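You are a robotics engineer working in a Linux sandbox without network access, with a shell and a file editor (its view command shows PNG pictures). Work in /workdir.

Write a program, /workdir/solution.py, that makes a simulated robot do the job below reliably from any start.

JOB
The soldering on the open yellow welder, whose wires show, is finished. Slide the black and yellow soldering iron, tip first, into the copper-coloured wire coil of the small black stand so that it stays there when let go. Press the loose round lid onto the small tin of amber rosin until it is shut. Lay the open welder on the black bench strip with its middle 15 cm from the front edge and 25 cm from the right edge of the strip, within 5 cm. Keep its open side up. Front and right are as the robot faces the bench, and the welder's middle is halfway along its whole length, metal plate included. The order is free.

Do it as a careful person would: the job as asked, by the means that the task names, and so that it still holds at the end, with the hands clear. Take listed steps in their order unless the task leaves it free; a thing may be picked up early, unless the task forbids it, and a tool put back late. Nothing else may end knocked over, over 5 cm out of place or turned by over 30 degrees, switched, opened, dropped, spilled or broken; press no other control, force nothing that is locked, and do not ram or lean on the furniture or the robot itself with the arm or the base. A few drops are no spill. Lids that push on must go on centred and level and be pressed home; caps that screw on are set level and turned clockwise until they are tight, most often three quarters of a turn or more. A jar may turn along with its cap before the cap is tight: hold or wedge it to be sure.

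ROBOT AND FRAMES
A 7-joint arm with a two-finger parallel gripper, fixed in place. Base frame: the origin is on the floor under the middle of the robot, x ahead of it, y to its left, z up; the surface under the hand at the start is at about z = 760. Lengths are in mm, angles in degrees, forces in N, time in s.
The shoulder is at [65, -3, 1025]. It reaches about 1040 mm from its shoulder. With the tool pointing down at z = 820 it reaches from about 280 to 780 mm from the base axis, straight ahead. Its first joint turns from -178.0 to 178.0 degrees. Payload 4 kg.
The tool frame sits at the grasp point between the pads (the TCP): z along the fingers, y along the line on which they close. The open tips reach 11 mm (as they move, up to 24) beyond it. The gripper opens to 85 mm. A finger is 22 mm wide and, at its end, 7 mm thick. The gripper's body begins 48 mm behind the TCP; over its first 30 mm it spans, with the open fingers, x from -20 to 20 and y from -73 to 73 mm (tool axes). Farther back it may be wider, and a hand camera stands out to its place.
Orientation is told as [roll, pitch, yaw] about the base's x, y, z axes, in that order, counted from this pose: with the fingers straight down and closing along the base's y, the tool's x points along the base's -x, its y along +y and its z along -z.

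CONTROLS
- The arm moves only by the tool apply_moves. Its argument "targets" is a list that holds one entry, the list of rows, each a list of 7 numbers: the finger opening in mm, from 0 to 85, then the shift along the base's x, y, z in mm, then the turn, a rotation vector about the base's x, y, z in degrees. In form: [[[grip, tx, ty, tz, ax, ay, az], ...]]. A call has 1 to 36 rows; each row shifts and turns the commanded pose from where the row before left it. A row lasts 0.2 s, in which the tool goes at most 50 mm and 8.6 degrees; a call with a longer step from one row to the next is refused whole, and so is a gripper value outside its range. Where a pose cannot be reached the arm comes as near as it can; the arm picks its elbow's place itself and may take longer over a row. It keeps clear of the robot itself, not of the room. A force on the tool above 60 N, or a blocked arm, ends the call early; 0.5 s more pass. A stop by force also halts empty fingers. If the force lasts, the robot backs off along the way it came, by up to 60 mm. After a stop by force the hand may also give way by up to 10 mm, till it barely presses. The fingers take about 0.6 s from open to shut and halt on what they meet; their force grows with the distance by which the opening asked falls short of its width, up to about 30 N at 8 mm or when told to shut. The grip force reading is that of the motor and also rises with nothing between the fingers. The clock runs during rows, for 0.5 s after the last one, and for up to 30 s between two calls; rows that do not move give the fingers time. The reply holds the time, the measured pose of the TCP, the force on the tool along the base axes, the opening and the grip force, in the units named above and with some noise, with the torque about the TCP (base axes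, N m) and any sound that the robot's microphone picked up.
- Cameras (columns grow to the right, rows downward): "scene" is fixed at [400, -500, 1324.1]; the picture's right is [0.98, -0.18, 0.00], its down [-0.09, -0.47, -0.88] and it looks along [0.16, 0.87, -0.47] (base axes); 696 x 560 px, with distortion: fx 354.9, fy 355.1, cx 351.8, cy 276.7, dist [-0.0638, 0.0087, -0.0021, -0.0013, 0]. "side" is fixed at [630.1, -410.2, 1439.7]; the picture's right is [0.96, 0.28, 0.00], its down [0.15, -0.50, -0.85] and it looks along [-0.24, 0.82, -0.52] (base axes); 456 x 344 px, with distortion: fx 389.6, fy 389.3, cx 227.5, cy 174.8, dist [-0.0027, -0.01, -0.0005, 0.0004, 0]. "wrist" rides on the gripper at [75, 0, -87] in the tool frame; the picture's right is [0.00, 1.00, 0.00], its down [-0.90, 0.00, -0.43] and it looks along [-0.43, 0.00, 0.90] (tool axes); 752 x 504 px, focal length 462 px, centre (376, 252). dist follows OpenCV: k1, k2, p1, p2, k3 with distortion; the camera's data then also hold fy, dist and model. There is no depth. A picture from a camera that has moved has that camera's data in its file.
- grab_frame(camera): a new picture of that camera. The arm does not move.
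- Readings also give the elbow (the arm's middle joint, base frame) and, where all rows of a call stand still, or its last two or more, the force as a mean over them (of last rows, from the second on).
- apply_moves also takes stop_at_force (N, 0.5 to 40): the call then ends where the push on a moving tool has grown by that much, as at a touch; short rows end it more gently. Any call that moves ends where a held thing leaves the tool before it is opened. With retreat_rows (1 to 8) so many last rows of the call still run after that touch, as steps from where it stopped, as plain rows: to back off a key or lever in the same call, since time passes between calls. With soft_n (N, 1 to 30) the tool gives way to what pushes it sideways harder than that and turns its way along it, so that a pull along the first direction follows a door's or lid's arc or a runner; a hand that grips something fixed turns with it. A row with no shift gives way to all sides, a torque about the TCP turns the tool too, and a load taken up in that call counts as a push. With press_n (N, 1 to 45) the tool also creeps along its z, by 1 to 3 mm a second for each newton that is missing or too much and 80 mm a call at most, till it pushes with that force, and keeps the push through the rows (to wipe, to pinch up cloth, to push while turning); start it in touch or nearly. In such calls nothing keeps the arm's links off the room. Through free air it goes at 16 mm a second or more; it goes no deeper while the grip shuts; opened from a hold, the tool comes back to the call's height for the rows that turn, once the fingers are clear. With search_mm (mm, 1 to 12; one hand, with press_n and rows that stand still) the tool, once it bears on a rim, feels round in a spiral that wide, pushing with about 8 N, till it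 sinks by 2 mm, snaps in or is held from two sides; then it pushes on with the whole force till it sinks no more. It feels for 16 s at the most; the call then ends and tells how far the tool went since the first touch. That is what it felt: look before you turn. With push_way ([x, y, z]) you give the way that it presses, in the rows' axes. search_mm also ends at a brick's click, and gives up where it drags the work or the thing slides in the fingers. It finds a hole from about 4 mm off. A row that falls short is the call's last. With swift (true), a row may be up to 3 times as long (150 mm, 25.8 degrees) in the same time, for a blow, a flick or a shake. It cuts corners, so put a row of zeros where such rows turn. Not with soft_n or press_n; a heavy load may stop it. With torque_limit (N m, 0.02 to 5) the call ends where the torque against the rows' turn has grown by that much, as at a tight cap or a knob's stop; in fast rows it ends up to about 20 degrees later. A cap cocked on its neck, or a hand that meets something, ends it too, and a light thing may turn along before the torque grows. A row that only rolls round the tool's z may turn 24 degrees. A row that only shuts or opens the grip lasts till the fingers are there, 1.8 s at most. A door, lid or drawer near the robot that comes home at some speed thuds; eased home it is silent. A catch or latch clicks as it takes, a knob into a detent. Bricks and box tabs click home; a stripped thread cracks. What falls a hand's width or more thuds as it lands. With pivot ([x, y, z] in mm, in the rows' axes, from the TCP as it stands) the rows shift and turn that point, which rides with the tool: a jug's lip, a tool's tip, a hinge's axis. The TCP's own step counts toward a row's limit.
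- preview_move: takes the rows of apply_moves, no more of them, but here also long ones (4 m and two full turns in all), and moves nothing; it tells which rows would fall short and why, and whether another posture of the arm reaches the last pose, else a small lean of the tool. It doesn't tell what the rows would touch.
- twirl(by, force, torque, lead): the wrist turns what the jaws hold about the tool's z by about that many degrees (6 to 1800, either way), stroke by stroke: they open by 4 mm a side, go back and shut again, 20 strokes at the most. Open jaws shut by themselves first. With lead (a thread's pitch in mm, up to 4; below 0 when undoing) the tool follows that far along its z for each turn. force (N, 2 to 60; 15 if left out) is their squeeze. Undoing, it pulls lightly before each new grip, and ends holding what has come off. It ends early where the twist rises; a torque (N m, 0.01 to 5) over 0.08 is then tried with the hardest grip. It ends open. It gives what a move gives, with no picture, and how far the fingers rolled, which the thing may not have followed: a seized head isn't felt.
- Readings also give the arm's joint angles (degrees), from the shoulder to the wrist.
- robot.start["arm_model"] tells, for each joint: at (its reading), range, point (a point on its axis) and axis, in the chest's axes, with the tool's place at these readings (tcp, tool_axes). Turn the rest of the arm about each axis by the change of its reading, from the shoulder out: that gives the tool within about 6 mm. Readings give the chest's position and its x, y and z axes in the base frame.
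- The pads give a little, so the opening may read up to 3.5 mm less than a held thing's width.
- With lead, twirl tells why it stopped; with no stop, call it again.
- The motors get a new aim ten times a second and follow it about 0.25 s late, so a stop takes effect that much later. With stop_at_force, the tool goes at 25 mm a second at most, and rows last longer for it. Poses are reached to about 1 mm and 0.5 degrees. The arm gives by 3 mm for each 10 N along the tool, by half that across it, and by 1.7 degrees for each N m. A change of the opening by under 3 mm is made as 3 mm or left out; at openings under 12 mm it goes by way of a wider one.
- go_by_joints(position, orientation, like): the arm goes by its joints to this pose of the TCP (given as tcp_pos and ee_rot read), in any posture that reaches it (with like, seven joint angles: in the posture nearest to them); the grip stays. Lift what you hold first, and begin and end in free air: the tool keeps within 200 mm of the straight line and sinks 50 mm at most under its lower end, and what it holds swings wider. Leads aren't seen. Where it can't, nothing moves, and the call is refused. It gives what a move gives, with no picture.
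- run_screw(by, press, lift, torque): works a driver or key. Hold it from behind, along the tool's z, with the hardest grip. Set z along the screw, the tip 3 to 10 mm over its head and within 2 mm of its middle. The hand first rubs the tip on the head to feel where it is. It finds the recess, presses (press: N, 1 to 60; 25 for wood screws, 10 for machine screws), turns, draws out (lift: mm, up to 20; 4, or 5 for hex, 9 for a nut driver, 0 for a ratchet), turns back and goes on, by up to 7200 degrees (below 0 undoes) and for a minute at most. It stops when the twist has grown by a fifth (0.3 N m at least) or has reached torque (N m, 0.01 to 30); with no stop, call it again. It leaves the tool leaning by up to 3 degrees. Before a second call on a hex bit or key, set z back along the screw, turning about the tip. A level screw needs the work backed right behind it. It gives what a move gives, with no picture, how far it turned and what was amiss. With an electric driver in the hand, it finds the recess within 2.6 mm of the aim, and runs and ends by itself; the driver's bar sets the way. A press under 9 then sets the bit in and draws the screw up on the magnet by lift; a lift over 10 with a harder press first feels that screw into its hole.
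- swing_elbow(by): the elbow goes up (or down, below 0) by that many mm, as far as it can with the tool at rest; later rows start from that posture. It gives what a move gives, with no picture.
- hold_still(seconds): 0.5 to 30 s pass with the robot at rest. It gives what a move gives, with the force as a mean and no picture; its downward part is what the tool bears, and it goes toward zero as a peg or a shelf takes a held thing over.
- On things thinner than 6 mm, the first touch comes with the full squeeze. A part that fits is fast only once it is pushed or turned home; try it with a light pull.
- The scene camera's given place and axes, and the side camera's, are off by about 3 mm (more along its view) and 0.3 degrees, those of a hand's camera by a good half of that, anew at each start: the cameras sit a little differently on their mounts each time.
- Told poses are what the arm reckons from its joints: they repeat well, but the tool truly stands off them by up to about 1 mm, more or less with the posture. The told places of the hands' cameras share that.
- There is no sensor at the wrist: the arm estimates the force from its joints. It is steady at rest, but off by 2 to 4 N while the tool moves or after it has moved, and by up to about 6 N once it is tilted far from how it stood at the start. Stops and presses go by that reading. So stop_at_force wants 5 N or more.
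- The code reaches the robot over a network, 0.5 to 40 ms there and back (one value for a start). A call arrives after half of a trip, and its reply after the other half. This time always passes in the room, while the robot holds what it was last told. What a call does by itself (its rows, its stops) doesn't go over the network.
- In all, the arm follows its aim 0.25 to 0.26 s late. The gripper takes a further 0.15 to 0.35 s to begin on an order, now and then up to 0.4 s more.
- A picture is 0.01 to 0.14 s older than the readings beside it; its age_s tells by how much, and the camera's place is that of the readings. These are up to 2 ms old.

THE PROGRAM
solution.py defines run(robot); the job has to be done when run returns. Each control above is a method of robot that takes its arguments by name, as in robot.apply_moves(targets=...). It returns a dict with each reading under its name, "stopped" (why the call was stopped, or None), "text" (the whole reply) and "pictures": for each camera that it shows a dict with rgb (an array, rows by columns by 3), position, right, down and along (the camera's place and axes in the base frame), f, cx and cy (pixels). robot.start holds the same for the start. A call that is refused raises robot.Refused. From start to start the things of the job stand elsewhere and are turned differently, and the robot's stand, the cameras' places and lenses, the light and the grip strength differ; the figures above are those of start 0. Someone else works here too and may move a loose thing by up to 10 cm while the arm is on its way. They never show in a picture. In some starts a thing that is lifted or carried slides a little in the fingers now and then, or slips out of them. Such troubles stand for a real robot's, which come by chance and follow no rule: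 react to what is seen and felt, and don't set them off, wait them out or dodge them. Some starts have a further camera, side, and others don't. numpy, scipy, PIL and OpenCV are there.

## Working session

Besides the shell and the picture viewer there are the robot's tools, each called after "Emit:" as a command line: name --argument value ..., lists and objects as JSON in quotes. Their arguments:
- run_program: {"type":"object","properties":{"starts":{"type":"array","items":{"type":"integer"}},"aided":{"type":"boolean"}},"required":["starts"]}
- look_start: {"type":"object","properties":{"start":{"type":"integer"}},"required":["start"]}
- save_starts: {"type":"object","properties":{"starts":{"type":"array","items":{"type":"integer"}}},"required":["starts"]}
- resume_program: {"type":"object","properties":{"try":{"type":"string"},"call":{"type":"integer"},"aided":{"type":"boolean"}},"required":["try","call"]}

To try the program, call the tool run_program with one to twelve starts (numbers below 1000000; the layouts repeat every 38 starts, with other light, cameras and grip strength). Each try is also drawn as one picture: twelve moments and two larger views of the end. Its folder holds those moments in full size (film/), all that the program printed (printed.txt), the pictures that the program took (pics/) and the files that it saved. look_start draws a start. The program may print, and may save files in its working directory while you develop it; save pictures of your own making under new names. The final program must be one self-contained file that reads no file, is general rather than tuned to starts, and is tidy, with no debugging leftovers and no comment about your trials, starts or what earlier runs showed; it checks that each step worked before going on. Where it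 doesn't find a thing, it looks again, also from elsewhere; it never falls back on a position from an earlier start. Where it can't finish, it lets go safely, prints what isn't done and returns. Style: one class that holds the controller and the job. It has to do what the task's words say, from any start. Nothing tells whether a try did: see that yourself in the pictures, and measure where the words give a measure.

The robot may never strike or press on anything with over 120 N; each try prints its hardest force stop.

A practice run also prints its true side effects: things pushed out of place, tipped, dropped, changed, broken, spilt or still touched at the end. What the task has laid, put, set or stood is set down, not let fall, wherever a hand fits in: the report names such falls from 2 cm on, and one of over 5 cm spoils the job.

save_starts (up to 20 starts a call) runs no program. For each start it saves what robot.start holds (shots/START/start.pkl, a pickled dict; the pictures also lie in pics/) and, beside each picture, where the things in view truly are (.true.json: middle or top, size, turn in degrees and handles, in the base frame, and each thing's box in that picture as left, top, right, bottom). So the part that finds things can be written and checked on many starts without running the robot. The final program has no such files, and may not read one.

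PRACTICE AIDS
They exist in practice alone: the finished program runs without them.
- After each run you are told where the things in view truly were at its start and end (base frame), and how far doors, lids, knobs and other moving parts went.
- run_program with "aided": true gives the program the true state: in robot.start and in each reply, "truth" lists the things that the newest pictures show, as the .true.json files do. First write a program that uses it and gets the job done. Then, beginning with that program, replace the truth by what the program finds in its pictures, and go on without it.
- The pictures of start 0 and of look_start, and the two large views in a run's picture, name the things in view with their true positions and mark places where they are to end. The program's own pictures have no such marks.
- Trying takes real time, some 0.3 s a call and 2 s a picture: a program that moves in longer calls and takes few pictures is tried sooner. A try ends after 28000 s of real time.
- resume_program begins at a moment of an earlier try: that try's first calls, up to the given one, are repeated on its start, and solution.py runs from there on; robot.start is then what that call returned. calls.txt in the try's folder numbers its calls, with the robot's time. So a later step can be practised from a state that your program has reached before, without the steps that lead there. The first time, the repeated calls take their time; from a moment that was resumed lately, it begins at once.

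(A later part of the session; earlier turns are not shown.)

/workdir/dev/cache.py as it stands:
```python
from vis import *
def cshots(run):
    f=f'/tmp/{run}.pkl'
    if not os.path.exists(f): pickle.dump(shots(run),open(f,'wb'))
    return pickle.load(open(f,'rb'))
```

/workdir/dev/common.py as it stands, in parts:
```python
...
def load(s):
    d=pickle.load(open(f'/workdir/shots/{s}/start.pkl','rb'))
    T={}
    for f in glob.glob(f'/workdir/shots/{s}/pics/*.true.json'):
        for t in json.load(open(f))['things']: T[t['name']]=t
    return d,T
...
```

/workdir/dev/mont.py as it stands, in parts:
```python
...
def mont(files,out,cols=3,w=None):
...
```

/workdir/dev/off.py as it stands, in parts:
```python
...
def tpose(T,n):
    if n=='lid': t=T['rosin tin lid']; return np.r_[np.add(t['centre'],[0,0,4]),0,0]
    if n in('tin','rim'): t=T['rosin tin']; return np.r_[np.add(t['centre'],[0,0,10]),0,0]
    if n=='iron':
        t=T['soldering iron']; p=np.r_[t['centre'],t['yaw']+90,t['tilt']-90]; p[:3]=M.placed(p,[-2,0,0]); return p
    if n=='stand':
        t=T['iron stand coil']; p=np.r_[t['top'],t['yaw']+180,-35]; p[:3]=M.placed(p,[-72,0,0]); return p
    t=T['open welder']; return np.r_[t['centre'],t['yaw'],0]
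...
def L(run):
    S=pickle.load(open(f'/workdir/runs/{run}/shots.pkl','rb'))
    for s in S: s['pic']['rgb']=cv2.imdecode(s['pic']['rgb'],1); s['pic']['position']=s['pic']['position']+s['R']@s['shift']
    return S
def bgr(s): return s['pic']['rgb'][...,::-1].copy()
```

```bash
cd /workdir/dev; sed -n 700,990p main.py
```

```text
        fits = [self.fit([wide, near], "lid", np.r_[guess[:3], azimuth, 0], (5, 5, 5, 0.01, 3))
                for azimuth in (0, 45, 90, 135)]
        lid, share = max(fits, key=lambda fit: fit[1])
        self.require(score > 0.4 and share > 0.4, "the lid could not be measured")
        lid[4] = max(abs(pose[4]) for pose, _ in fits)
        self.seen["lid"] = lid
        return lid

    def take_lid(self, lid, tilts):
        bottom = np.r_[lid[:2], BENCH if lid[2] < BENCH + 12 else lid[2] - 9]
        tcp, axes = self.choose(self.poses_over(bottom, 17.5, tilts), "lid")
        self.hover(tcp, axes, 45)
        pose = np.r_[bottom + 8 * UP, azimuth_of(axes[:, 0]), 0]
        found, score = self.match([self.look()], "lid", pose, (6, 6, 0, 0, 0))
        self.require(score > 0.4 and apart(found, pose) < 5, "the lid has been moved")
        self.take("lid", pose, tcp, axes, (61, 70))
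        self.move(self.tcp + 30 * UP, self.axes, 8)

    def sight_tin(self, tin, azimuth):
        """With the lid in hand, get the tin into view just ahead of it and measure both."""
        def view_from(place, behind, height):
            pose = np.r_[place[:2] - behind * heading(azimuth)[:2], BENCH + height, azimuth, 0]
            start = self.held_pose()
            if self.clearance(np.linspace(start[:3], pose[:3], 40), "lid", "tin", "iron") < 65:
                self.carry(start, BENCH + 115 - start[2])
                self.carry(pose, max(115 - height, 0))
            if self.clearance(pose[None, :3], "lid", "tin", "iron") > 60:
                self.carry(pose)
            return self.look()

        for behind, height in ((48, 58), (30, 135), (105, 135), (-45, 135)):
            view = view_from(tin, behind, height)
            found = self.search([view], "tin", tin, 130)
            if found is None and height < 100:
                found = self.search([view], "rim", tin, 20)
            if found is None:
                continue
            if height > 100 or apart(found, tin) > 10:
                view = view_from(found, 48, 58)
            rim, share = self.fit([view], "rim", found, (5, 5, 0.3, 0.01, 0.01))
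            if share > 0.5:
                self.seen["tin"] = rim
                return rim, view
        raise RuntimeError("the tin is no longer where it was")

    def measure_held_lid(self, view):
        """Note how the lid sits in the fingers; its height and slope only if it has clearly slid."""
        expected = self.held_pose()
        guess, _ = self.match([view], "lid", expected, (4, 0, 4, 0, 0))
        lid, share = max((self.fit([view], "lid", start, (3, 1, 3, 0.01, 1)) for start in (expected, guess)),
                         key=lambda fit: fit[1])
        self.require(share > 0.45 and abs(lid[4]) < 8, "the lid has shifted in the fingers")
        if abs(lid[2] - expected[2]) < 2 and abs(lid[4] - expected[4]) < 2:
            ray = lid[:3] - view["eye"]
            lid = np.r_[lid[:3] + ray * (expected[2] - lid[2]) / ray[2], expected[3:]]
        self.hold_as(lid)

    def put_lid_on(self, tin):
        """Lower the lid over the rim; where it lands on the rim instead, lift it and aim anew."""
        tilt = np.degrees(np.arcsin(self.axes[2, 0]))
        _, axes = self.choose(self.poses_over(tin[:3], 17.5, (tilt,)), "tin", "lid")
        azimuth = azimuth_of(axes[:, 0])
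        for offsets in ([(0, 0)], [(0, 0), (1, 0), (-1, 0)], [(0, 1), (0, -1)], [(2, 0), (-2, 0)]):
            tin, view = self.sight_tin(tin, azimuth)
            self.measure_held_lid(view)
            shut = np.r_[tin[:2], BENCH + SHUT_HEIGHT, azimuth, 0]
            self.carry(shut, max(16, self.held_pose()[2] - shut[2] - 20))
            for offset in offsets:
                over = np.r_[placed(shut, (*offset, 0)), shut[3:]]
                self.settle(*self.tool_for(over, 8), 0.5)
                self.snapped = False
                self.press_down(8, 6)
                if self.held_pose()[2] < shut[2] + 2.7:
                    self.require(self.held_pose()[2] > shut[2] - 5, "the tin is no longer where it was")
                    self.press_down(15, 4)
                    self.seen["lid"] = shut
                    self.release()
                    return
                self.settle(*self.tool_for(over, 14), 2)
        raise RuntimeError("the lid does not go over the rim")

    def press_lid(self, lid):
        """Press on the middle of the lid with the shut fingers."""
        self.opening = 0
        tcp, axes = self.choose(self.poses_over(lid[:3], 24, (0, 12, 24)), "lid", "tin")
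        self.hover(tcp, axes, 10)
        self.require(self.feel(tcp - 9 * UP, axes, 2.5), "the fingers missed the lid")
        self.press_down(45, 12)
        self.lid_pressed = self.snapped or self.tcp[2] - tcp[2] + lid[2] < BENCH + SHUT_HEIGHT + 0.8
        self.move(self.tcp + 70 * UP, self.axes, 15)

    @staticmethod
    def sits_on_tin(lid):
        return abs(lid[2] - BENCH - SHUT_HEIGHT - 0.5) < 3.5 and lid[4] < 5

    def shut_tin(self):
        lid = self.measure_lid()
        if not self.sits_on_tin(lid):
            self.lid_pressed = False
            if lid[2] > BENCH + 12:
                self.take_lid(lid, (0, 12, 24))
                self.lay_down(self.free_place("lid", self.seen["lid"]))
                lid = self.measure_lid()
            tin, _ = self.locate("tin")
            self.take_lid(lid, [tilt for tilt, radius in ((0, 705), (12, 765), (24, np.inf))
                                if apart(tin, SHOULDER) < radius])
            self.put_lid_on(tin)
            lid = self.measure_lid()
            self.require(self.sits_on_tin(lid), "the lid lies askew")
        if not self.lid_pressed:
            self.press_lid(lid)
            self.require(self.sits_on_tin(self.measure_lid()) and self.lid_pressed, "the lid is not home")

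    # ------------------------------------------------------------ the iron

    @staticmethod
    def iron_at(mouth, depth, slope=COIL_SLOPE + 1.5):
        """The iron's pose on the line through the coil's mouth, with its tip so deep in."""
        line = np.r_[mouth[:4], slope]
        return np.r_[placed(line, (depth - IRON_TIP) * X), line[3:]]

    def measure_mouth(self, views, rough):
        mouth, share = self.fit(views, "stand", rough, (4, 4, 0.6, 0.25, 0.01))
        self.require(share > 0.45, "the mouth of the coil could not be measured")
        self.seen["stand"] = mouth
        return mouth

    def iron_in_coil(self):
        """Look at the stand: its pose, and the pose and depth of an iron that sticks in it."""
        mouth, view = self.locate("stand")
        guess, score = max((self.match([view], "iron", self.iron_at(mouth, depth, -30), (6, 3, 0, 4, 0))
                            for depth in range(88, 10, -12)), key=lambda found: found[1])
        if score > 0.25:
            iron, share = self.fit([view], "iron", guess, (3, 3, 3, 2, 2))
            along, *across = (mouth[:3] - iron[:3]) @ axes_of(iron)
            if share > 0.35 and np.hypot(*across) < 10 and along < IRON_TIP and iron[4] < -15:
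                self.seen["iron"] = iron
                return mouth, iron, IRON_TIP - along
        return mouth, None, 0.0

    def take_iron(self, iron, views):
        """Grip the handle, if possible so slanted that the camera sees the tip; tells if it does."""
        poses = []
        for turn, slant in ((0, 54.5), (0, 25), (0, 0), (180, 0), (180, 25)):
            axes = hand_axes(iron[3] + turn, slant + (-iron[4] if turn else iron[4]))
            lowest = 24 * abs(axes[2, 2]) + 11 * abs(axes[2, 0])
            tcp = placed(iron, [IRON_GRIP - (0 if slant > 50 else 4), 0, 10])
            poses.append((np.r_[tcp[:2], max(tcp[2], BENCH + lowest)], axes))
        self.opening = 48
        tcp, axes = self.choose(poses, "iron")
        self.hover(tcp, axes, 35)
        found, share = self.fit(views + [self.look()], "iron", iron, (3, 3, 1, 2, 1))
        self.require(share > (0.62 if views else 0.35) and apart(found, iron) < 6, "the iron has been moved")
        self.take("iron", found, tcp + np.r_[found[:2] - iron[:2], 0], axes, (16, 26))
        return axes is poses[0][1]

    def measure_held_iron(self, view):
        expected = self.held_pose()
        guess, _ = self.match([view], "iron", expected, (9, 0, 9, 0, 12))
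        iron, share = max((self.fit([view], "iron", start, (3, 3, 3, 1, 3)) for start in (expected, guess)),
                          key=lambda fit: fit[1])
        self.hold_as(iron if share > 0.55 else guess)
        self.require(share > 0.55, "the iron has shifted in the fingers")

    def aim_iron(self, mouth):
        """Measure iron and coil from either side of the stand, then point the tip at the mouth."""
        start = self.held_pose()
        self.carry(start, 30, step=8)
        self.measure_held_iron(self.look())
        tip = np.r_[placed(start, IRON_TIP * X)[:2], BENCH + 112, start[3]]
        self.carry(self.iron_at(tip, 0))
        near = np.sign((tip[:3] - mouth[:3]) @ heading(mouth[3] + 90)) or 1
        views = []
        for side in (near, -near, near, -near):
            over = mouth[:3] + 20 * heading(mouth[3]) + 48 * side * heading(mouth[3] + 90) + 40 * UP
            self.carry(self.iron_at(np.r_[over, mouth[3]], 0))
            view = self.look()
            found = self.search([view], "stand", mouth, 130)
            self.require(found is not None, "the stand is no longer where it was")
            views = (views if apart(found, mouth) < 5 else []) + [view] * int(apart(found, mouth) < 15)
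            mouth = self.seen["stand"] = found
            if len(views) == 2:
                break
        self.require(len(views) == 2, "the stand keeps moving")
        mouth = self.measure_mouth(views, self.match(views, "stand", mouth, (3, 3, 0, 4, 0))[0])
        self.measure_held_iron(views[-1])
        self.carry(self.iron_at(mouth, -32))
        self.measure_held_iron(self.look())
        self.settle(*self.tool_for(self.iron_at(mouth, -10)), 1.0)
        return mouth

    def slide_iron(self, mouth, depths):
        """Slide the iron in by stages. The light stand gives way unfelt, so the camera watches it."""
        before = mouth
        for depth in depths:
            touched = self.feel(*self.tool_for(self.iron_at(mouth, depth)), 5)
            now, score = self.match([self.look()], "stand", before, (12, 4, 0, 0, 0))
            if score < 0.3 or apart(now, before) > 7 or (touched and depth < depths[-1]):
                self.carry(self.iron_at(mouth, -32), step=6)
                self.carry(self.iron_at(mouth, -32), 25)
                raise RuntimeError("the iron did not go into the coil")
            before = self.seen["stand"] = now
        self.seen["iron"] = self.held_pose()
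        self.release()

    def stow_iron(self):
        full = IRON_TIP - IRON_COLLAR - 1.5
        mouth, iron, depth = self.iron_in_coil()
        if depth > full - 12:
            return
        if iron is not None:
            self.take_iron(iron, [])
        else:
            rough, view = self.locate("iron")
            iron, _ = self.fit([view], "iron", rough, (3, 3, 1, 2, 1))
            if not self.take_iron(iron, [view]):
                self.carry(iron, 100, step=10)
                handy = np.r_[mouth[:3] + 260 * heading(self.strip[0] - 90), self.strip[0] + 95]
                self.lay_down(self.free_place("iron", handy))
                raise RuntimeError("the iron had to be laid down for a better grip")
            mouth, depth = self.aim_iron(mouth), -32
        self.slide_iron(mouth, [stage for stage in (14, 34, 60, full) if stage > depth])
        self.require(self.iron_in_coil()[2] > full - 12, "the iron does not sit in the coil")

    # ------------------------------------------------------------ the welder

    def lay_welder(self):
        if self.right_edge is None:
            self.right_edge = self.find_right_edge()
        goal = self.on_bench(self.right_edge - GOAL_FROM_RIGHT, GOAL_FROM_FRONT, RESTING["welder"][0])
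        welder, _ = self.locate("welder")
        if apart(welder, goal) < 24:
            return
        places = [np.r_[goal + shift, welder[3] + turn, 0] for turn in (0, -20, 20, -45, 45)
                  for shift in (np.zeros(3), *arc(0, X, Y, 18, 0, 315, 8))]
        place = max(places, key=lambda pose: min(self.clearance(self.points_of("welder", pose), "welder"), 45))
        cage = placed(welder, [-32, WELDER_AXIS, -1])
        tcp, axes = self.choose([(cage, hand_axes(welder[3] + turn, tilt))
                                 for turn, tilt in ((0, 15), (0, 30), (0, 0), (180, 0), (180, 15))], "welder")
        self.hover(tcp, axes, 65)
        found, score = self.match([self.look()], "welder", welder, (8, 8, 0, 4, 0))
        self.require(score > 0.45 and apart(found, welder) < 7, "the welder has been moved")
        self.take("welder", welder, tcp, axes, (56, 72))
        path = np.vstack([self.points_of("welder", pose) for pose in np.linspace(welder, place, 12)])
        self.carry(welder, 22 if self.clearance(path, "welder") > 40 else 45, step=6)
        self.lay_down(place)
        welder, _ = self.locate("welder")
        self.require(apart(welder, goal) < 24, "the welder is off its place")

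    # ------------------------------------------------------------ the job

    def attempt(self, step, tries):
        """Run a step until it works. Returns None then, else what went wrong last."""
        for _ in range(tries):
            try:
                self.find_bench()
                step()
                return None
            except (RuntimeError, self.robot.Refused) as error:
                trouble = str(error)
                print(f"Setback: {trouble}.")
            try:
                self.let_go()
            except (RuntimeError, self.robot.Refused) as error:
                print(f"Setback while letting go: {error}.")
        return trouble

    def run(self):
        """Do the three steps, then go over them again: each looks first and mends what is amiss."""
        steps = {"the rosin tin is not shut": self.shut_tin,
                 "the soldering iron is not in its stand": self.stow_iron,
                 "the open welder is not in its place": self.lay_welder}
        for step in steps.values():
            self.attempt(step, 5)
        troubles = {undone: self.attempt(step, 3) for undone, step in steps.items()}
        for undone, trouble in troubles.items():
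            if trouble:
                print(f"Not done: {undone} ({trouble}).")
        if not any(troubles.values()):
            print("Done: the tin is shut, the iron is in its stand and the welder is in its place.")


def run(robot):
    BenchJob(robot).run()
```

```bash
cd /workdir/dev; cat harness.py; echo ------; cat off.py; echo ------; cat ed.py; echo -----; cat lg.sh; echo ----; cat show.py; echo ----; cat t13.py; ls /workdir /workdir/*/ | head -80
```

```text
# ======== dev harness
import pickle as _pk, traceback as _tb, time as _tm, sys as _sys
np.set_printoptions(suppress=True,precision=1,linewidth=200)
_run=run
_N={'lid':'rosin tin lid','tin':'rosin tin','rim':'rosin tin','iron':'soldering iron','stand':'iron stand coil','welder':'open welder'}
def _tpose(T,n):
    t=T[_N[n]]
    if n=='lid': return np.r_[np.add(t['centre'],[0,0,4]),0,0]
    if n in('tin','rim'): return np.r_[np.add(t['centre'],[0,0,10]),0,0]
    if n=='iron':
        p=np.r_[t['centre'],t['yaw']+90,t['tilt']-90]; p[:3]=placed(p,[-2,0,0]); return p
    if n=='stand':
        p=np.r_[t['top'],t['yaw']+180,-35]; p[:3]=placed(p,[-72,0,0]); return p
    return np.r_[t['centre'],t['yaw'],0]
def run(robot):
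    log=open('log.txt','w'); T={}; shots=[]; st={'n':0,'t':0}
    def P(*a): print(*a,file=log)
    def who():
        return '/'.join([f.name for f in _tb.extract_stack() if f.name not in('w','run','attempt','run_rows','who','call','<module>','<genexpr>','<dictcomp>','look')][-3:])
    class R:
        start=robot.start; Refused=robot.Refused
        def __getattr__(s,k):
            def call(**kw):
                st['n']+=1
                try: o=getattr(robot,k)(**kw)
                except robot.Refused as e: P('!! refused',k,kw if k!='apply_moves' else '',e); raise
                for t in o.get('truth') or []:
                    n=t['name']
                    if n in T and 'centre' in t and n in('rosin tin','rosin tin lid','soldering iron','iron stand','open welder') and n!=_N.get(job.held) and np.linalg.norm(np.subtract(t['centre'],T[n]['centre']))>2.5:
                        P('!! moved',n,T[n]['centre'],T[n]['yaw'],'->',t['centre'],t['yaw'],t['tilt'])
                    T[n]=t
                if k=='grab_frame':
                    pic=dict(o['pictures'][kw['camera']]); pic['rgb']=cv2.imencode('.png',pic['rgb'])[1]
                    shots.append(dict(tag=who(),pic=pic,truth=dict(T),p=job.tcp,R=job.axes,w=job.width,shift=job.camera_shift,seen=dict(job.seen),held=job.held and job.held_pose())); P('  pic',len(shots)-1,who())
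                elif k=='preview_move':
                    if o.get('would fall short'): P('  preview',str(o.get('would fall short'))[:150])
                else:
                    ex=[x[:20]+(':'+str(o[x]) if x=='heard' else '') for x in o if x=='heard' or x.startswith('out of')]
                    P(st['n'],o['t'],k[:5],who(),np.array(o['tcp_pos']),'F',np.array(o['contact_force']),'w',o['gripper_width'],'q',np.round(o['joint angles']).astype(int),*(['!!',str(o['stopped'])[:60],ex] if o['stopped'] or ex else []))
                    st['t']=o['t']
                return o
            return call
    job=BenchJob(R())
    def E(n,p):
        if p is None or _N.get(n) not in T: return ''
        d=p-_tpose(T,n); d[3]=wrap(d[3]); return 'err %s'%(d if n in('iron','stand','welder') else d[:3])
    def wrapm(name,fmt):
        f=getattr(job,name)
        def w(*a,**k):
            r=f(*a,**k); P('     ',name,fmt(a,r)); return r
        setattr(job,name,w)
    for m in('match','fit'): wrapm(m,lambda a,r:'%s %s %.2f %s'%(a[1],r[0],r[1],E(a[1],r[0])))
    for m in('find_strip','find_right_edge'): wrapm(m,lambda a,r:'%s %s %s'%(np.array(r),getattr(job,'last_score',''),strip()))
    wrapm('calibrate',lambda a,r:job.camera_shift); wrapm('iron_in_coil',lambda a,r:r[2])
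    def strip():
        S=T.get('black bench strip')
        if not S: return ''
        f=S['yaw']+90; c=np.array(S['top']); return 'true',f,round(c@heading(f)-135),round(c@heading(f-90)+670)
    req=job.require
    def require(c,t):
        if not c: P('!! FAIL',t)
        req(c,t)
    job.require=require
    if '_tweak' in globals(): _tweak(job,P)
    t0=_tm.process_time()
    try: job.run()
    finally:
        print('t',st['t'],'calls',st['n'],'pics',len(shots),'cpu %.0f'%(_tm.process_time()-t0)); log.close(); _pk.dump(shots,open('shots.pkl','wb'))
------
import sys,time,importlib
from cache import *
import main as M
class FR: start=dict(tcp_pos=[0,0,0],ee_rot=[0,0,0],gripper_width=85,stopped=None,**{'joint angles':[0]*7})
J=M.BenchJob(FR)
def V(s):
    J.tcp,J.axes=s['p'],s['R']; v=J.view_of(s['pic']); v['rgb']=s['pic']['rgb']; return v
def tpose(T,n):
    if n=='lid': t=T['rosin tin lid']; return np.r_[np.add(t['centre'],[0,0,4]),0,0]
    if n in('tin','rim'): t=T['rosin tin']; return np.r_[np.add(t['centre'],[0,0,10]),0,0]
    if n=='iron':
        t=T['soldering iron']; p=np.r_[t['centre'],t['yaw']+90,t['tilt']-90]; p[:3]=M.placed(p,[-2,0,0]); return p
    if n=='stand':
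        t=T['iron stand coil']; p=np.r_[t['top'],t['yaw']+180,-35]; p[:3]=M.placed(p,[-72,0,0]); return p
    t=T['open welder']; return np.r_[t['centre'],t['yaw'],0]
def err(p,T,n):
    d=p-tpose(T,n); d[3]=M.wrap(d[3]); return d.round(1)
runs=sorted(r for r in os.listdir('../runs') if r[:3] in('005','006'))
def L(run):
    S=pickle.load(open(f'/workdir/runs/{run}/shots.pkl','rb'))
    for s in S: s['pic']['rgb']=cv2.imdecode(s['pic']['rgb'],1); s['pic']['position']=s['pic']['position']+s['R']@s['shift']
    return S
def bgr(s): return s['pic']['rgb'][...,::-1].copy()
------
def edit(pairs,f='/workdir/dev/main.py'):
    s=open(f).read()
    for a,b in pairs:
        assert s.count(a)==1,(s.count(a),a)
        s=s.replace(a,b)
    open(f,'w').write(s)
def method(name,text,f='/workdir/dev/main.py'):
    import re
    s=open(f).read(); i=s.index('    def %s('%name); m=re.search(r'\n\n(    (def |@|# ---)|\ndef )',s[i:])
    s=s[:i]+text.strip('\n')+s[i+m.start():]; open(f,'w').write(s)
-----
#!/bin/bash
# lg.sh run pattern
for f in /workdir/runs/$1*/log.txt; do echo "== $(basename $(dirname $f))"; grep -E "$2" $f | sed -e 's/apply //' -e 's/  */ /g' -e 's/stopped in row [0-9]*: the force on the tool.*a /touch /' | cut -c1-${3:-150}; done
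----
from off import *
ims=[]
for a in sys.argv[3:]:
    r,k=a.split(':'); S=L(r)
    for i in k.split(','):
        im=bgr(S[int(i)]); cv2.putText(im,f"{r} {i} {S[int(i)]['tag'][-30:]}",(5,495),0,0.6,(0,255,0)); ims.append(im)
mont(ims,'../pics/a.png',int(sys.argv[1]),int(sys.argv[2]))
----
from off import *
np.set_printoptions(precision=1)
ims=[]
for r in ['007_start1','008_start3','008_start8','008_start15','008_start27']:
    S=L(r); print(r); n=0
    for i,s in enumerate(S[:32]):
        T=s['truth']
        if s['tag'].endswith('view_from'):
            v=V(s); p,sh=J.fit_circle(v,'rim',tpose(T,'rim')+[5,-7,0,0,0]); q=J.search([v],'tin',p,130); print('  rim',i,err(p,T,'rim')[:3],'%.2f'%sh,'wrong %.2f'%J.fit_circle(v,'rim',tpose(T,'rim')+[25,-7,0,0,0])[1],'tin %.2f'%J.last_score,None if q is None else err(q,T,'rim')[:2])
            if n==0: ims.append(draw(s['pic'],pix(s['pic'],M.OUTLINES['lid'][0](s['held'],None)[0]),(240,200,510,450),2)); n=1
        if s['tag'].endswith('take_lid') and i<10:
            v=V(s); p,sh=J.fit_circle(v,'lid',tpose(T,'lid')+[5,-7,0,0,0]); print('  lid',i,err(p,T,'lid')[:3],'%.2f'%sh)
            P=pix(s['pic'],M.OUTLINES['lid'][0](p,None)[0]); ims.append(draw(s['pic'],P,(240,150,510,400),2))
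mont(ims[:9],'../pics/a.png',3)
/workdir:
dev
pics
runs
shots
solution.py
start0

/workdir/dev/:
aided.py
cache.py
common.py
ctl.py
ed.py
harness.py
lg.sh
main.py
mont.py
off.py
show.py
t1.py
t10.py
t11.py
t12.py
t13.py
t2.py
t3.py
t4.py
t5.py
t6.py
t7.py
t8.py
t9.py
vis.py

/workdir/pics/:
a.png
b.png

/workdir/runs/:
003_start0
004_start0
005_start1
005_start3
005_start4
005_start6
005_start8
005_start9
006_start1
006_start21
006_start3
006_start8
007_start1
008_start15
008_start27
008_start3
008_start8

/workdir/shots/:
0
1
10
11
12
13
14
15
16
17
18
19
2
20
21
22
23
24
25
26
27
```

```bash
cd /workdir/dev; ls ../runs/008_start27 ../runs/008_start27/film | head -50; cat ../runs/008_start27/printed.txt; python3 - <<'E'
from off import *
S=L('008_start27')
last={}
for i,s in enumerate(S):
    for n,t in s['truth'].items():
        if 'nut' in n:
            k=(tuple(np.round(t.get('centre',t.get('top')))),round(t.get('yaw',0)),round(t.get('tilt',0)))
            if last.get(n)!=k: print(i,s['tag'],n,t); last[n]=k
for n,t in S[8]['truth'].items(): print(n,t.get('centre',t.get('top')),t.get('size'),t.get('yaw'),t.get('tilt'))
E
```

```text
../runs/008_start27:
calls.txt
film
film.png
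log.txt
pics
printed.txt
shots.pkl
solution.py

../runs/008_start27/film:
00_0s.png
01_29s.png
02_52s.png
03_78s.png
04_100s.png
05_128s.png
06_161s.png
07_204s.png
08_255s.png
09_319s.png
10_394s.png
11_466s.png
Setback: the lid lies askew.
Setback: the lid lies askew.
Setback: the lid is not home.
Setback: the lid is not home.
Setback: the lid is not home.
Setback: the lid is not home.
Setback: the lid is not home.
Setback: the lid is not home.
Not done: the rosin tin is not shut (the lid is not home).
t 466.1 calls 333 pics 73 cpu 15
56 locate/look_at/look_from nut {'name': 'nut', 'centre': [832.0, -255.0, 761.0], 'size': [6.0, 5.0, 2.0], 'yaw': -157.0, 'tilt': 0, 'foot_top_z': [760.0, 762.0]}
57 _run_module_as_main/_run_code/lay_welder nut {'name': 'nut', 'centre': [860.0, -191.0, 761.0], 'size': [6.0, 5.0, 2.0], 'yaw': 22.0, 'tilt': 0, 'foot_top_z': [760.0, 762.0]}
58 locate/look_at/look_from nut {'name': 'nut', 'centre': [830.0, -244.0, 761.0], 'size': [6.0, 5.0, 2.0], 'yaw': 166.0, 'tilt': 0, 'foot_top_z': [760.0, 762.0]}
soldering iron [531.0, -122.0, 773.0] [26.0, 26.0, 202.0] 9.0 92
iron stand coil [600.0, 149.0, 795.0] [12.0, 12.0] 179.0 None
rosin tin [571.0, 457.0, 770.0] [60.0, 60.0, 20.0] 159.0 0
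open welder [690.0, -224.0, 786.0] [301.0, 121.0, 52.0] -79.0 7
black bench strip [505.0, 240.0, 760.0] [1340.0, 270.0] -90.0 None
short screw [685.0, 560.0, 762.0] [15.0, 6.0, 6.0] 20.0 23
iron cord [885.0, -125.0, 1037.0] None None None
iron stand [570.0, 150.0, 804.0] [56.0, 97.0, 89.0] -90.0 0
long-nose pliers [764.0, 33.0, 766.0] [185.0, 39.0, 16.0] -35.0 0
housing screw [774.0, -78.0, 762.0] [6.0, 6.0, 15.0] -3.0 84
solder wire [772.0, -163.0, 761.0] [108.0, 45.0, 2.0] -90.0 0
pliers handle [760.0, 70.0, 766.0] None None None
stripped cord end [659.0, -318.0, 763.0] [49.0, 15.0, 6.0] 117.0 3
cord tail [691.0, -363.0, 766.0] None None None
strain relief [726.0, -405.0, 768.0] [44.0, 14.0, 16.0] -51.0 14
rosin tin lid [450.0, 370.0, 764.0] [66.0, 65.0, 8.0] -90.0 0
heater plate [834.0, 264.0, 771.0] [144.0, 66.0, 24.0] -88.0 2
housing cover [748.0, 594.0, 808.0] [148.0, 118.0, 26.0] -86.0 7
closed welder [744.0, 668.0, 786.0] [301.0, 121.0, 52.0] -86.0 7
```

View /workdir/start0/pics/000_scene.png

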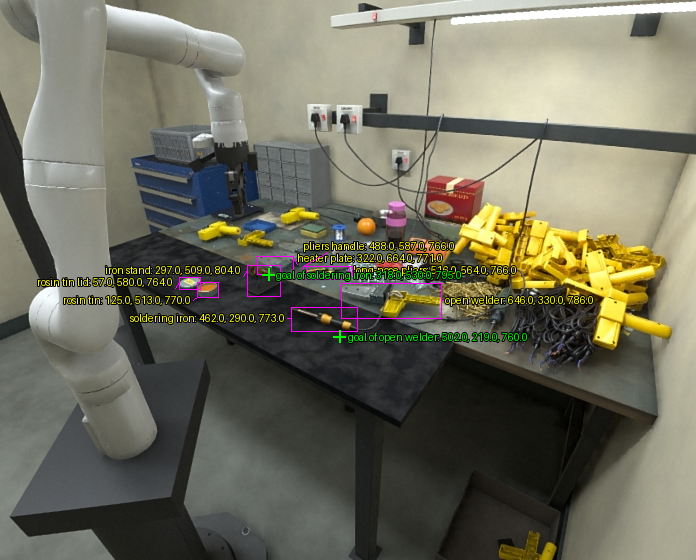

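```bash
cd /workdir/dev; grep -n "pic" ../runs/008_start27/log.txt | awk '{print $3,$4}' | sed -e 's/_run_module_as_main.//' | tr '\n' ';' | cut -c1-3000; python3 show.py 2 752 008_start27:1,56,57,58
```

```text
0 _run_code/find_bench/look_from;1 find_bench/survey/look_from;2 find_bench/survey/look_from;3 find_bench/survey/look_from;4 find_bench/survey/look_from;5 locate/look_at/look_from;6 measure_lid/look_at/look_from;7 locate/look_at/look_from;8 _run_code/shut_tin/take_lid;9 put_lid_on/sight_tin/view_from;10 put_lid_on/sight_tin/view_from;11 locate/look_at/look_from;12 measure_lid/look_at/look_from;13 locate/look_at/look_from;14 measure_lid/look_at/look_from;15 _run_code/shut_tin/take_lid;16 locate/look_at/look_from;17 measure_lid/look_at/look_from;18 locate/look_at/look_from;19 _run_code/shut_tin/take_lid;20 put_lid_on/sight_tin/view_from;21 locate/look_at/look_from;22 measure_lid/look_at/look_from;23 locate/look_at/look_from;24 measure_lid/look_at/look_from;25 _run_code/shut_tin/take_lid;26 locate/look_at/look_from;27 measure_lid/look_at/look_from;28 locate/look_at/look_from;29 _run_code/shut_tin/take_lid;30 put_lid_on/sight_tin/view_from;31 locate/look_at/look_from;32 measure_lid/look_at/look_from;33 locate/look_at/look_from;34 measure_lid/look_at/look_from;35 locate/look_at/look_from;36 measure_lid/look_at/look_from;37 locate/look_at/look_from;38 measure_lid/look_at/look_from;39 locate/look_at/look_from;40 measure_lid/look_at/look_from;41 locate/look_at/look_from;42 measure_lid/look_at/look_from;43 locate/look_at/look_from;44 locate/look_at/look_from;45 _run_code/stow_iron/take_iron;46 _run_code/stow_iron/aim_iron;47 _run_code/stow_iron/aim_iron;48 _run_code/stow_iron/aim_iron;49 _run_code/stow_iron/aim_iron;50 _run_code/stow_iron/slide_iron;51 _run_code/stow_iron/slide_iron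;52 _run_code/stow_iron/slide_iron;53 _run_code/stow_iron/slide_iron;54 locate/look_at/look_from;55 lay_welder/find_right_edge/look_from;56 locate/look_at/look_from;57 _run_code/lay_welder;58 locate/look_at/look_from;59 locate/look_at/look_from;60 measure_lid/look_at/look_from;61 locate/look_at/look_from;62 measure_lid/look_at/look_from;63 locate/look_at/look_from;64 measure_lid/look_at/look_from;65 locate/look_at/look_from;66 measure_lid/look_at/look_from;67 locate/look_at/look_from;68 measure_lid/look_at/look_from;69 locate/look_at/look_from;70 measure_lid/look_at/look_from;71 locate/look_at/look_from;72 locate/look_at/look_from;
```

View /workdir/pics/a.png

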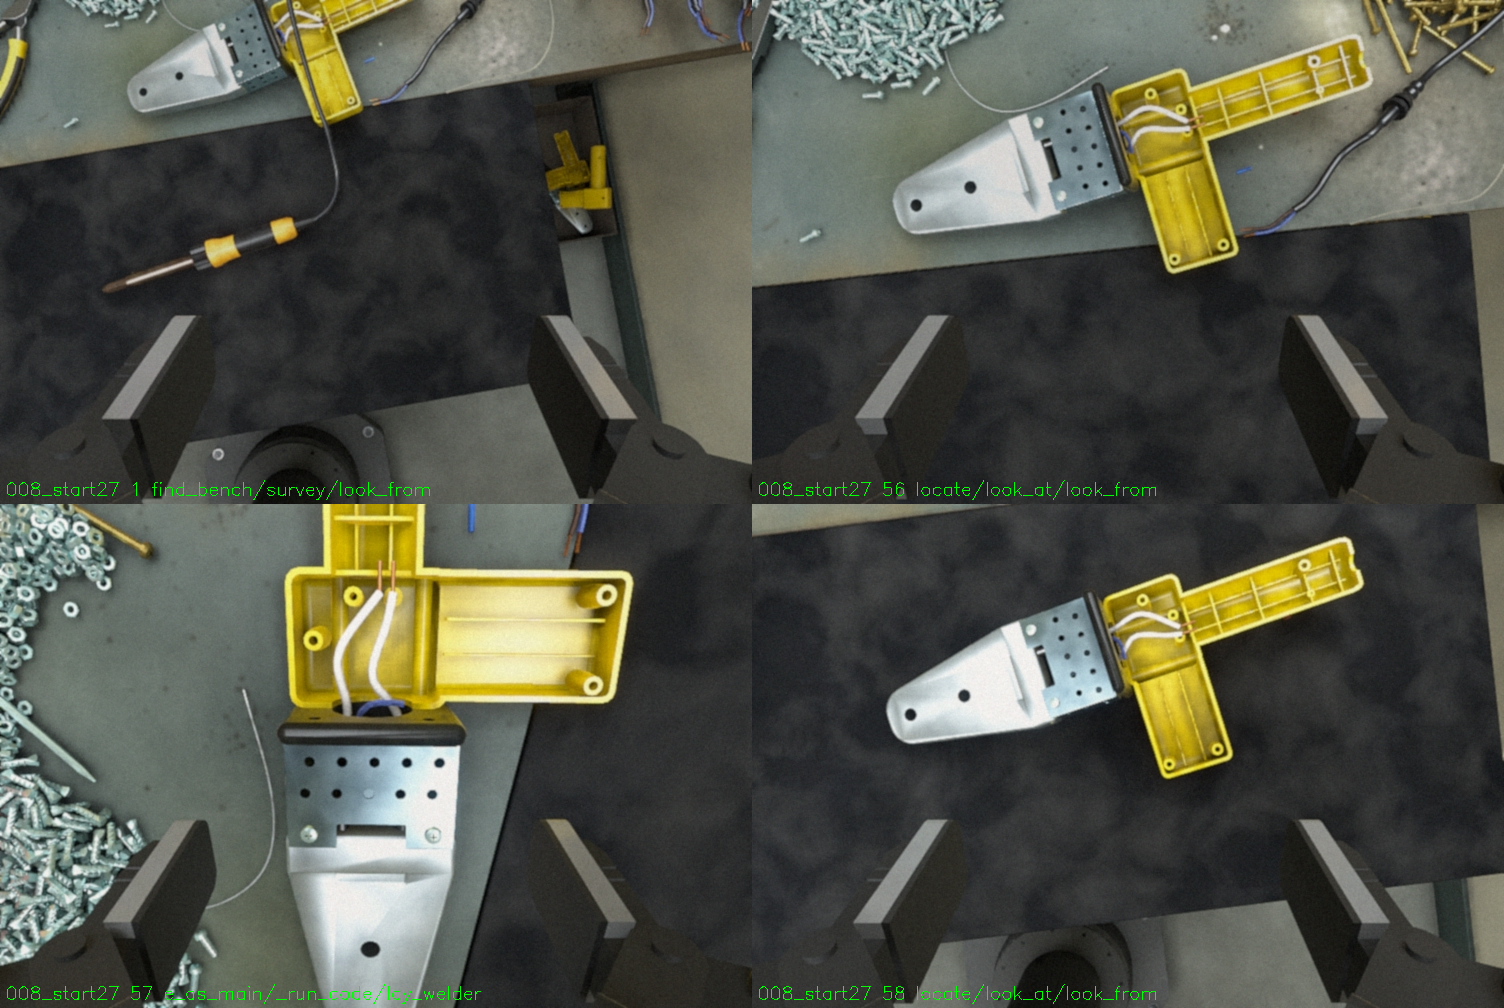

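```bash
cd /workdir/dev; grep -nE "take_iron|aim_iron|slide_iron|lay_welder|lay_down" ../runs/008_start27/log.txt | grep -v pic | cut -c1-130 | sed -e 's/  */ /g' | head -50; python3 - <<'E'
import cv2,glob,numpy as np
fs=sorted(glob.glob('/workdir/runs/008_start27/film/*.png'))
ims=[cv2.imread(f) for f in fs]; print(ims[0].shape)
cv2.imwrite('/workdir/pics/a.png',np.vstack([np.hstack([ims[7],ims[8]]),np.hstack([ims[9],ims[10]])]))
E
```

```text
96:63 83.3 apply lay_down/carry/move [494.6 533.3 821.9] F [2.1 0.8 0.4] w 65.3 q [ 57 65 21 39 -20 78 -1]
97:64 86.3 apply lay_down/feel/move [495. 534. 781.4] F [ 0. -0.6 4.3] w 65.3 q [ 57 68 21 41 -20 73 0]
99:65 87.4 apply lay_down/release/set_opening [494.8 534.2 779.4] F [1.4 1.2 0.1] w 85.2 q [ 57 68 21 41 -20 73 -1]
100:66 88.9 apply lay_down/release/move [495.3 534.5 834.7] F [0.3 1.4 0. ] w 85.2 q [ 56 65 21 37 -19 80 -2]
173:113 147.0 apply lay_down/carry/move [492.1 533.3 822.6] F [0.8 0.7 0.6] w 64.8 q [ 57 65 21 39 -19 78 -1]
174:114 149.9 apply lay_down/feel/move [492.2 533. 781.1] F [-0.3 -0.4 5.2] w 64.8 q [ 57 67 20 42 -19 73 0]
176:115 151.5 apply lay_down/release/set_opening [492.2 533. 781.1] F [1. 1.5 1.7] w 85.2 q [ 57 67 20 42 -19 73 0]
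177:116 153.0 apply lay_down/release/move [492.1 533.8 833.9] F [ 0.3 -1. -0.8] w 85.2 q [ 56 64 20 38 -18 79 -1]
338:214 289.4 apply take_iron/hover/move [ 537.1 -158.4 884.7] F [ 0.9 -0.1 1.1] w 48.5 q [-50 70 -34 51 -12 101 127]
339:215 290.7 apply take_iron/hover/move [ 537.6 -157.8 817.8] F [ 0.5 -0.5 0.9] w 48.5 q [-50 75 -32 51 -10 97 130]
343:218 294.5 apply take_iron/take/set_opening [ 537.4 -159.4 782.2] F [ 2. -0.5 0.6] w 20.4 q [-49 79 -32 49 -9 95 132]
344:219 296.1 apply aim_iron/carry/move [ 537.3 -159.4 812.4] F [ 0.7 0. -2.2] w 20.4 q [-50 76 -32 50 -9 96 131]
349:221 298.6 apply aim_iron/carry/move [ 532.8 -129.7 958.9] F [ 1. -0.4 -2. ] w 20.4 q [-42 41 -30 73 0 80 116]
350:222 302.7 apply aim_iron/carry/move [448.8 105.5 962.5] F [ 2.7 2. -1.6] w 20.4 q [ 26 6 6 121 12 34 -31]
353:224 304.5 apply aim_iron/carry/move [449.5 201.6 963.3] F [ 2.7 1.9 -2. ] w 20.4 q [ 38 12 2 113 19 39 -49]
361:226 306.4 apply aim_iron/carry/move [400.2 151.7 939.1] F [ 2.7 1.4 -2.3] w 20.4 q [ 39 6 4 129 26 29 -56]
366:228 307.8 apply aim_iron/settle/move [419.4 151. 927.1] F [ 1.2 1.2 -1.1] w 20.4 q [ 37 9 5 128 26 26 -55]
367:229 309.5 apply slide_iron/feel/move [439.7 151.3 913.4] F [ 2.7 0.7 -1.7] w 20.4 q [ 35 13 6 126 26 23 -53]
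370:231 311.1 apply slide_iron/feel/move [455.3 151.2 902.8] F [ 0.7 2.1 -1.6] w 20.4 q [ 34 16 6 125 26 21 -52]
373:233 313.1 apply slide_iron/feel/move [477.1 151.4 887.8] F [ 1.3 2.4 -0.6] w 20.4 q [ 32 19 6 123 26 19 -51]
376:235 315.1 apply slide_iron/feel/move [499.4 151.5 873.6] F [ 0.3 2. -1.7] w 20.4 q [ 30 23 6 120 26 17 -49]
380:237 316.2 apply slide_iron/release/set_opening [499.5 151.6 873.7] F [ 0.5 1.8 -0.2] w 48.7 q [ 30 23 6 120 26 17 -49]
381:238 317.8 apply slide_iron/release/move [498.9 151.6 929.7] F [ 2. 1.1 -1. ] w 48.7 q [ 26 17 1 116 21 28 -43]
396:243 326.2 go_by lay_welder/find_right_edge/look_from [515.4 -84.6 988.7] F [0.2 3.9 0.1] w 84.7 q [ 49 30 37 112 51 
397:244 327.0 apply lay_welder/find_right_edge/look_from [515.3 -84.5 988.6] F [0.3 4. 0.1] w 84.7 q [ 49 30 37 112 51 
404:250 338.8 apply lay_welder/hover/move [ 710.4 -184.8 884.9] F [1.9 0.9 0. ] w 84.7 q [ 3 56 32 53 -13 68 -60]
405:251 339.9 apply lay_welder/hover/move [ 710. -185.3 849.3] F [0.8 2.1 1. ] w 84.7 q [ 2 58 31 56 -14 64 -59]
409:254 345.1 apply lay_welder/take/set_opening [ 710.7 -184.9 785.4] F [0.8 1. 1.8] w 61.9 q [ 3 63 32 58 -17 58 -59]
410:255 346.6 apply lay_welder/carry/move [ 710.9 -185. 806.8] F [ 0.4 1.5 -5. ] w 61.9 q [ 3 61 32 57 -16 60 -59]
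411:256 349.2 apply lay_down/carry/move [ 534.3 -160.9 807.4] F [ 1.7 1.9 -3. ] w 61.9 q [ 11 43 33 102 -14 35 -54]
412:257 351.1 apply lay_down/feel/move [ 534.6 -161.2 785.5] F [ 2. 1.6 -0.7] w 61.9 q [ 10 45 32 103 -15 32 -54] !! stopped
413:258 352.1 apply lay_down/feel/move [ 534.6 -161.3 785.4] F [1.9 1.6 1. ] w 61.9 q [ 10 45 31 103 -15 32 -54]
414:259 353.2 apply lay_down/release/set_opening [ 534.2 -161.3 784.1] F [2.5 1.9 1.6] w 85.2 q [ 10 45 32 103 -15 31 -54]
415:260 354.7 apply lay_down/release/move [ 534.4 -161. 839.3] F [1. 2.7 0.1] w 85.2 q [ 12 39 35 101 -12 39 -55]
(400, 640, 3)
```

View /workdir/pics/a.png

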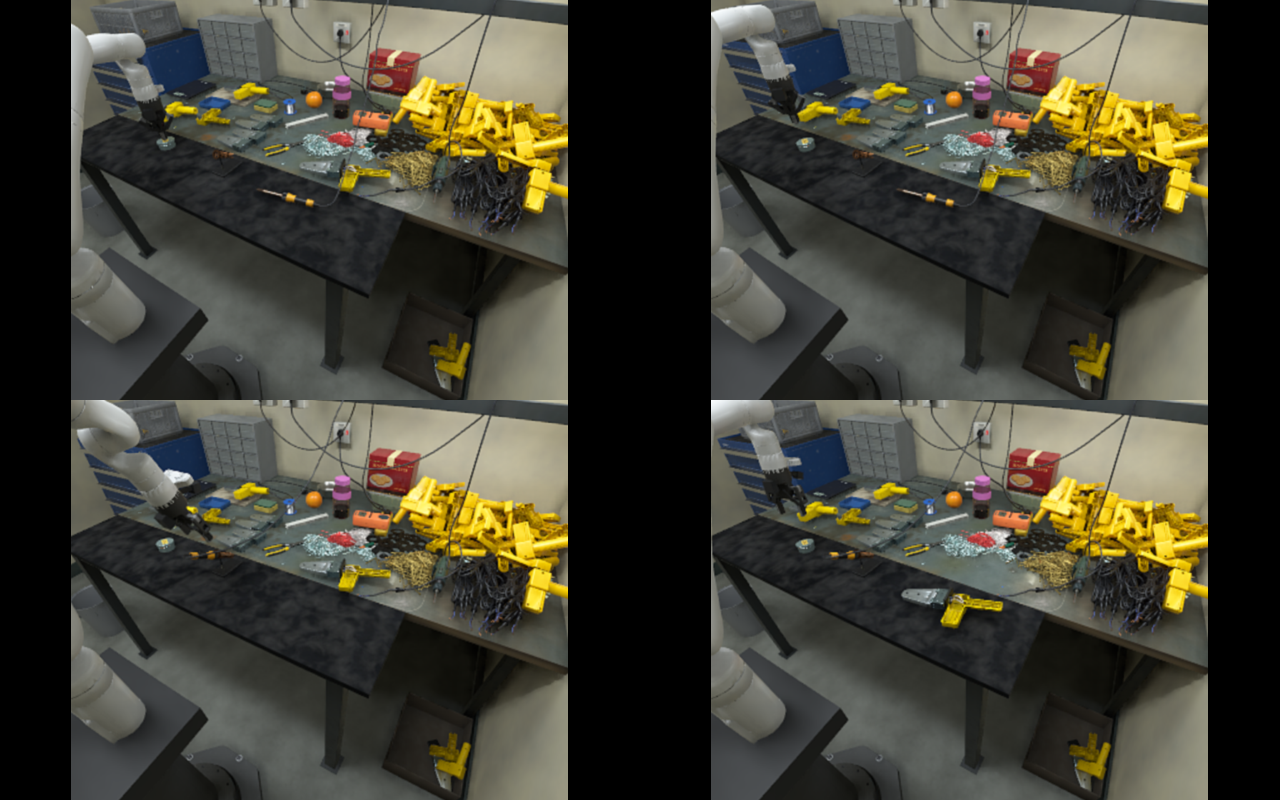

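```bash
cd /workdir; ls shots/27 shots/27/pics runs/008_start27/pics | head -24; python3 - <<'E'
import json,glob
for f in sorted(glob.glob('/workdir/runs/008_start27/pics/*.json'))[:2]: print(f,open(f).read()[:200])
import collections
c=collections.Counter()
for f in glob.glob('/workdir/shots/*/pics/*.true.json')+glob.glob('/workdir/runs/*/pics/*.true.json'):
    d=json.load(open(f)); L=d if isinstance(d,list) else d.get('things',d)
    for t in L:
        if 'nut' in t['name']: print(f[9:40],t['name'],t.get('centre'),t.get('yaw'),t.get('tilt'))
        c[t['name']]+=1
print(c)
E
```

```text
runs/008_start27/pics:
000_scene.json
000_scene.png
000_side.json
000_side.png
000_wrist.json
000_wrist.png
004_wrist.json
004_wrist.png
007_wrist.json
007_wrist.png
011_wrist.json
011_wrist.png
014_wrist.json
014_wrist.png
018_wrist.json
018_wrist.png
022_wrist.json
022_wrist.png
025_wrist.json
025_wrist.png
029_wrist.json
029_wrist.png
033_wrist.json
/workdir/runs/008_start27/pics/000_scene.json {"position": [50.0, -500.0, 1324.1], "right": [0.4753, -0.8798, 0.0], "down": [-0.5972, -0.3226, -0.7343], "along": [0.6461, 0.349, -0.6788], "f": 387.0, "cx": 351.8, "cy": 276.7, "fy": 387.2, "dist":
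/workdir/runs/008_start27/pics/000_side.json {"position": [963.0, 744.6, 1477.4], "right": [-0.8095, 0.5871, 0.0], "down": [0.3684, 0.508, -0.7786], "along": [-0.4571, -0.6303, -0.6275], "f": 412.3, "cx": 227.5, "cy": 174.8, "fy": 412.0, "dist":
shots/6/pics/000_wrist.true.jso nut [693.0, 414.0, 761.0] -149.0 0
shots/6/pics/000_side.true.json nut [693.0, 414.0, 761.0] -149.0 0
shots/6/pics/000_scene.true.jso nut [693.0, 414.0, 761.0] -149.0 0
Counter({'soldering iron': 114, 'iron stand coil': 114, 'rosin tin': 114, 'open welder': 114, 'black bench strip': 114, 'short screw': 114, 'iron stand': 75, 'heater plate': 69, 'housing screw': 60, 'rosin tin lid': 51, 'long-nose pliers': 45, 'stripped cord end': 42, 'pliers handle': 36, 'solder wire': 33, 'iron cord': 33, 'cord tail': 27, 'long bolt': 15, 'strain relief': 6, 'insulation offcut': 3, 'nut': 3, 'driver bit': 3})
```

```bash
cd /workdir/dev; python3 t13.py; python3 - <<'E'
from off import *
ims=[]
for r in ['007_start1','008_start3','008_start8','008_start15','008_start27']:
    S=L(r)
    for i,s in enumerate(S):
        if s['tag'].endswith('view_from'):
            t=s['truth']['rosin tin lid']
            print(r,i,np.round((tpose(s['truth'],'lid')[:3]-s['p'])@s['R'],1),t['tilt'],np.round((s['held'][:3]-s['p'])@s['R'],1))
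            ims.append(bgr(s))
mont([ims[k] for k in (0,1,3,-1)],'../pics/a.png',2,600)
E
```

```text
007_start1
  lid 8 [ 0.3  0.6 -0.1] 0.97
  rim 9 [-0.1 -0.3  0.1] 0.90 wrong 0.15 tin 0.79 [-2.8  0.1]
008_start3
  lid 8 [ 0.3 -0.2 -0.3] 0.93
  rim 9 [ 0.3 -0.6 -0.1] 0.90 wrong 0.27 tin 0.87 [-2.3  0.9]
  rim 10 [ 0.2 -0.4  0.1] 0.82 wrong 0.22 tin 0.94 [ 2.5 -1. ]
  rim 11 [ 0.  -0.1 -0. ] 0.82 wrong 0.27 tin 0.93 [ 1.8 -0.7]
  rim 12 [-0.1 -0.1 -0.2] 0.97 wrong 0.22 tin 0.81 [-3.1 -0.8]
008_start8
  lid 8 [ 0.7  0.2 -0.3] 0.95
  rim 9 [ 0.4 -0.3  0.2] 0.92 wrong 0.13 tin 0.89 [-1.6  1.4]
008_start15
  lid 8 [ 0.1  0.1 -0.2] 1.00
  rim 9 [0.5 0.5 0.3] 0.93 wrong 0.17 tin 0.87 [-2.   1.6]
  rim 10 [0.4 0.5 0.1] 0.78 wrong 0.15 tin 0.85 [2.8 0.5]
  rim 11 [-0.7 -0.5  0.1] 0.87 wrong 0.15 tin 0.85 [-2.3  0.9]
008_start27
  lid 8 [-0.4 -0.1 -0.2] 0.50
  rim 9 [-1.   0.1 -0.3] 0.92 wrong 0.23 tin 0.90 [-2.   2.3]
  rim 10 [-0.8  0.3 -0.2] 0.80 wrong 0.27 tin 0.84 [-0.4  2.2]
  rim 20 [-0.7  0.3 -0.2] 0.92 wrong 0.22 tin 0.89 [-1.3  2.5]
  rim 30 [-0.6  0.5 -0.2] 0.92 wrong 0.15 tin 0.87 [ 0.  -1.5]
007_start1 9 [-0.2  0.  10.5] 0 [-0.2 -0.2 10.3]
008_start3 9 [ 0.1 -0.2  9.8] 0 [ 0.5  0.6 10. ]
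008_start3 10 [ 0.3  0.1 10. ] 0 [ 0.5  0.6 10. ]
008_start3 11 [ 0.3 -0.   9.3] 0 [ 0.  -0.3 10. ]
008_start3 12 [ 0.6 -0.4  9.6] 0 [ 0.  -0.3 10. ]
008_start8 9 [ 0.1 -0.8  9.5] 0 [ 0.2  0.  10.1]
008_start15 9 [ 0.  -0.3  9.9] 0 [-0.  -0.  10.2]
008_start15 10 [ 0.2 -0.1 10.2] 0 [-0.  -0.  10.2]
008_start15 11 [0.3 0.3 9.6] 0 [-0.2 -0.3 10.2]
008_start27 9 [0.5 0.9 8.8] 0 [-0.1  0.   9.3]
008_start27 10 [0.9 0.9 9.2] 0 [-0.1  0.   9.3]
008_start27 20 [-0.2  1.1  9.8] 0 [0.1 0.2 9.8]
008_start27 30 [0.6 0.6 9.5] 0 [0.4 0.2 9.6]
```

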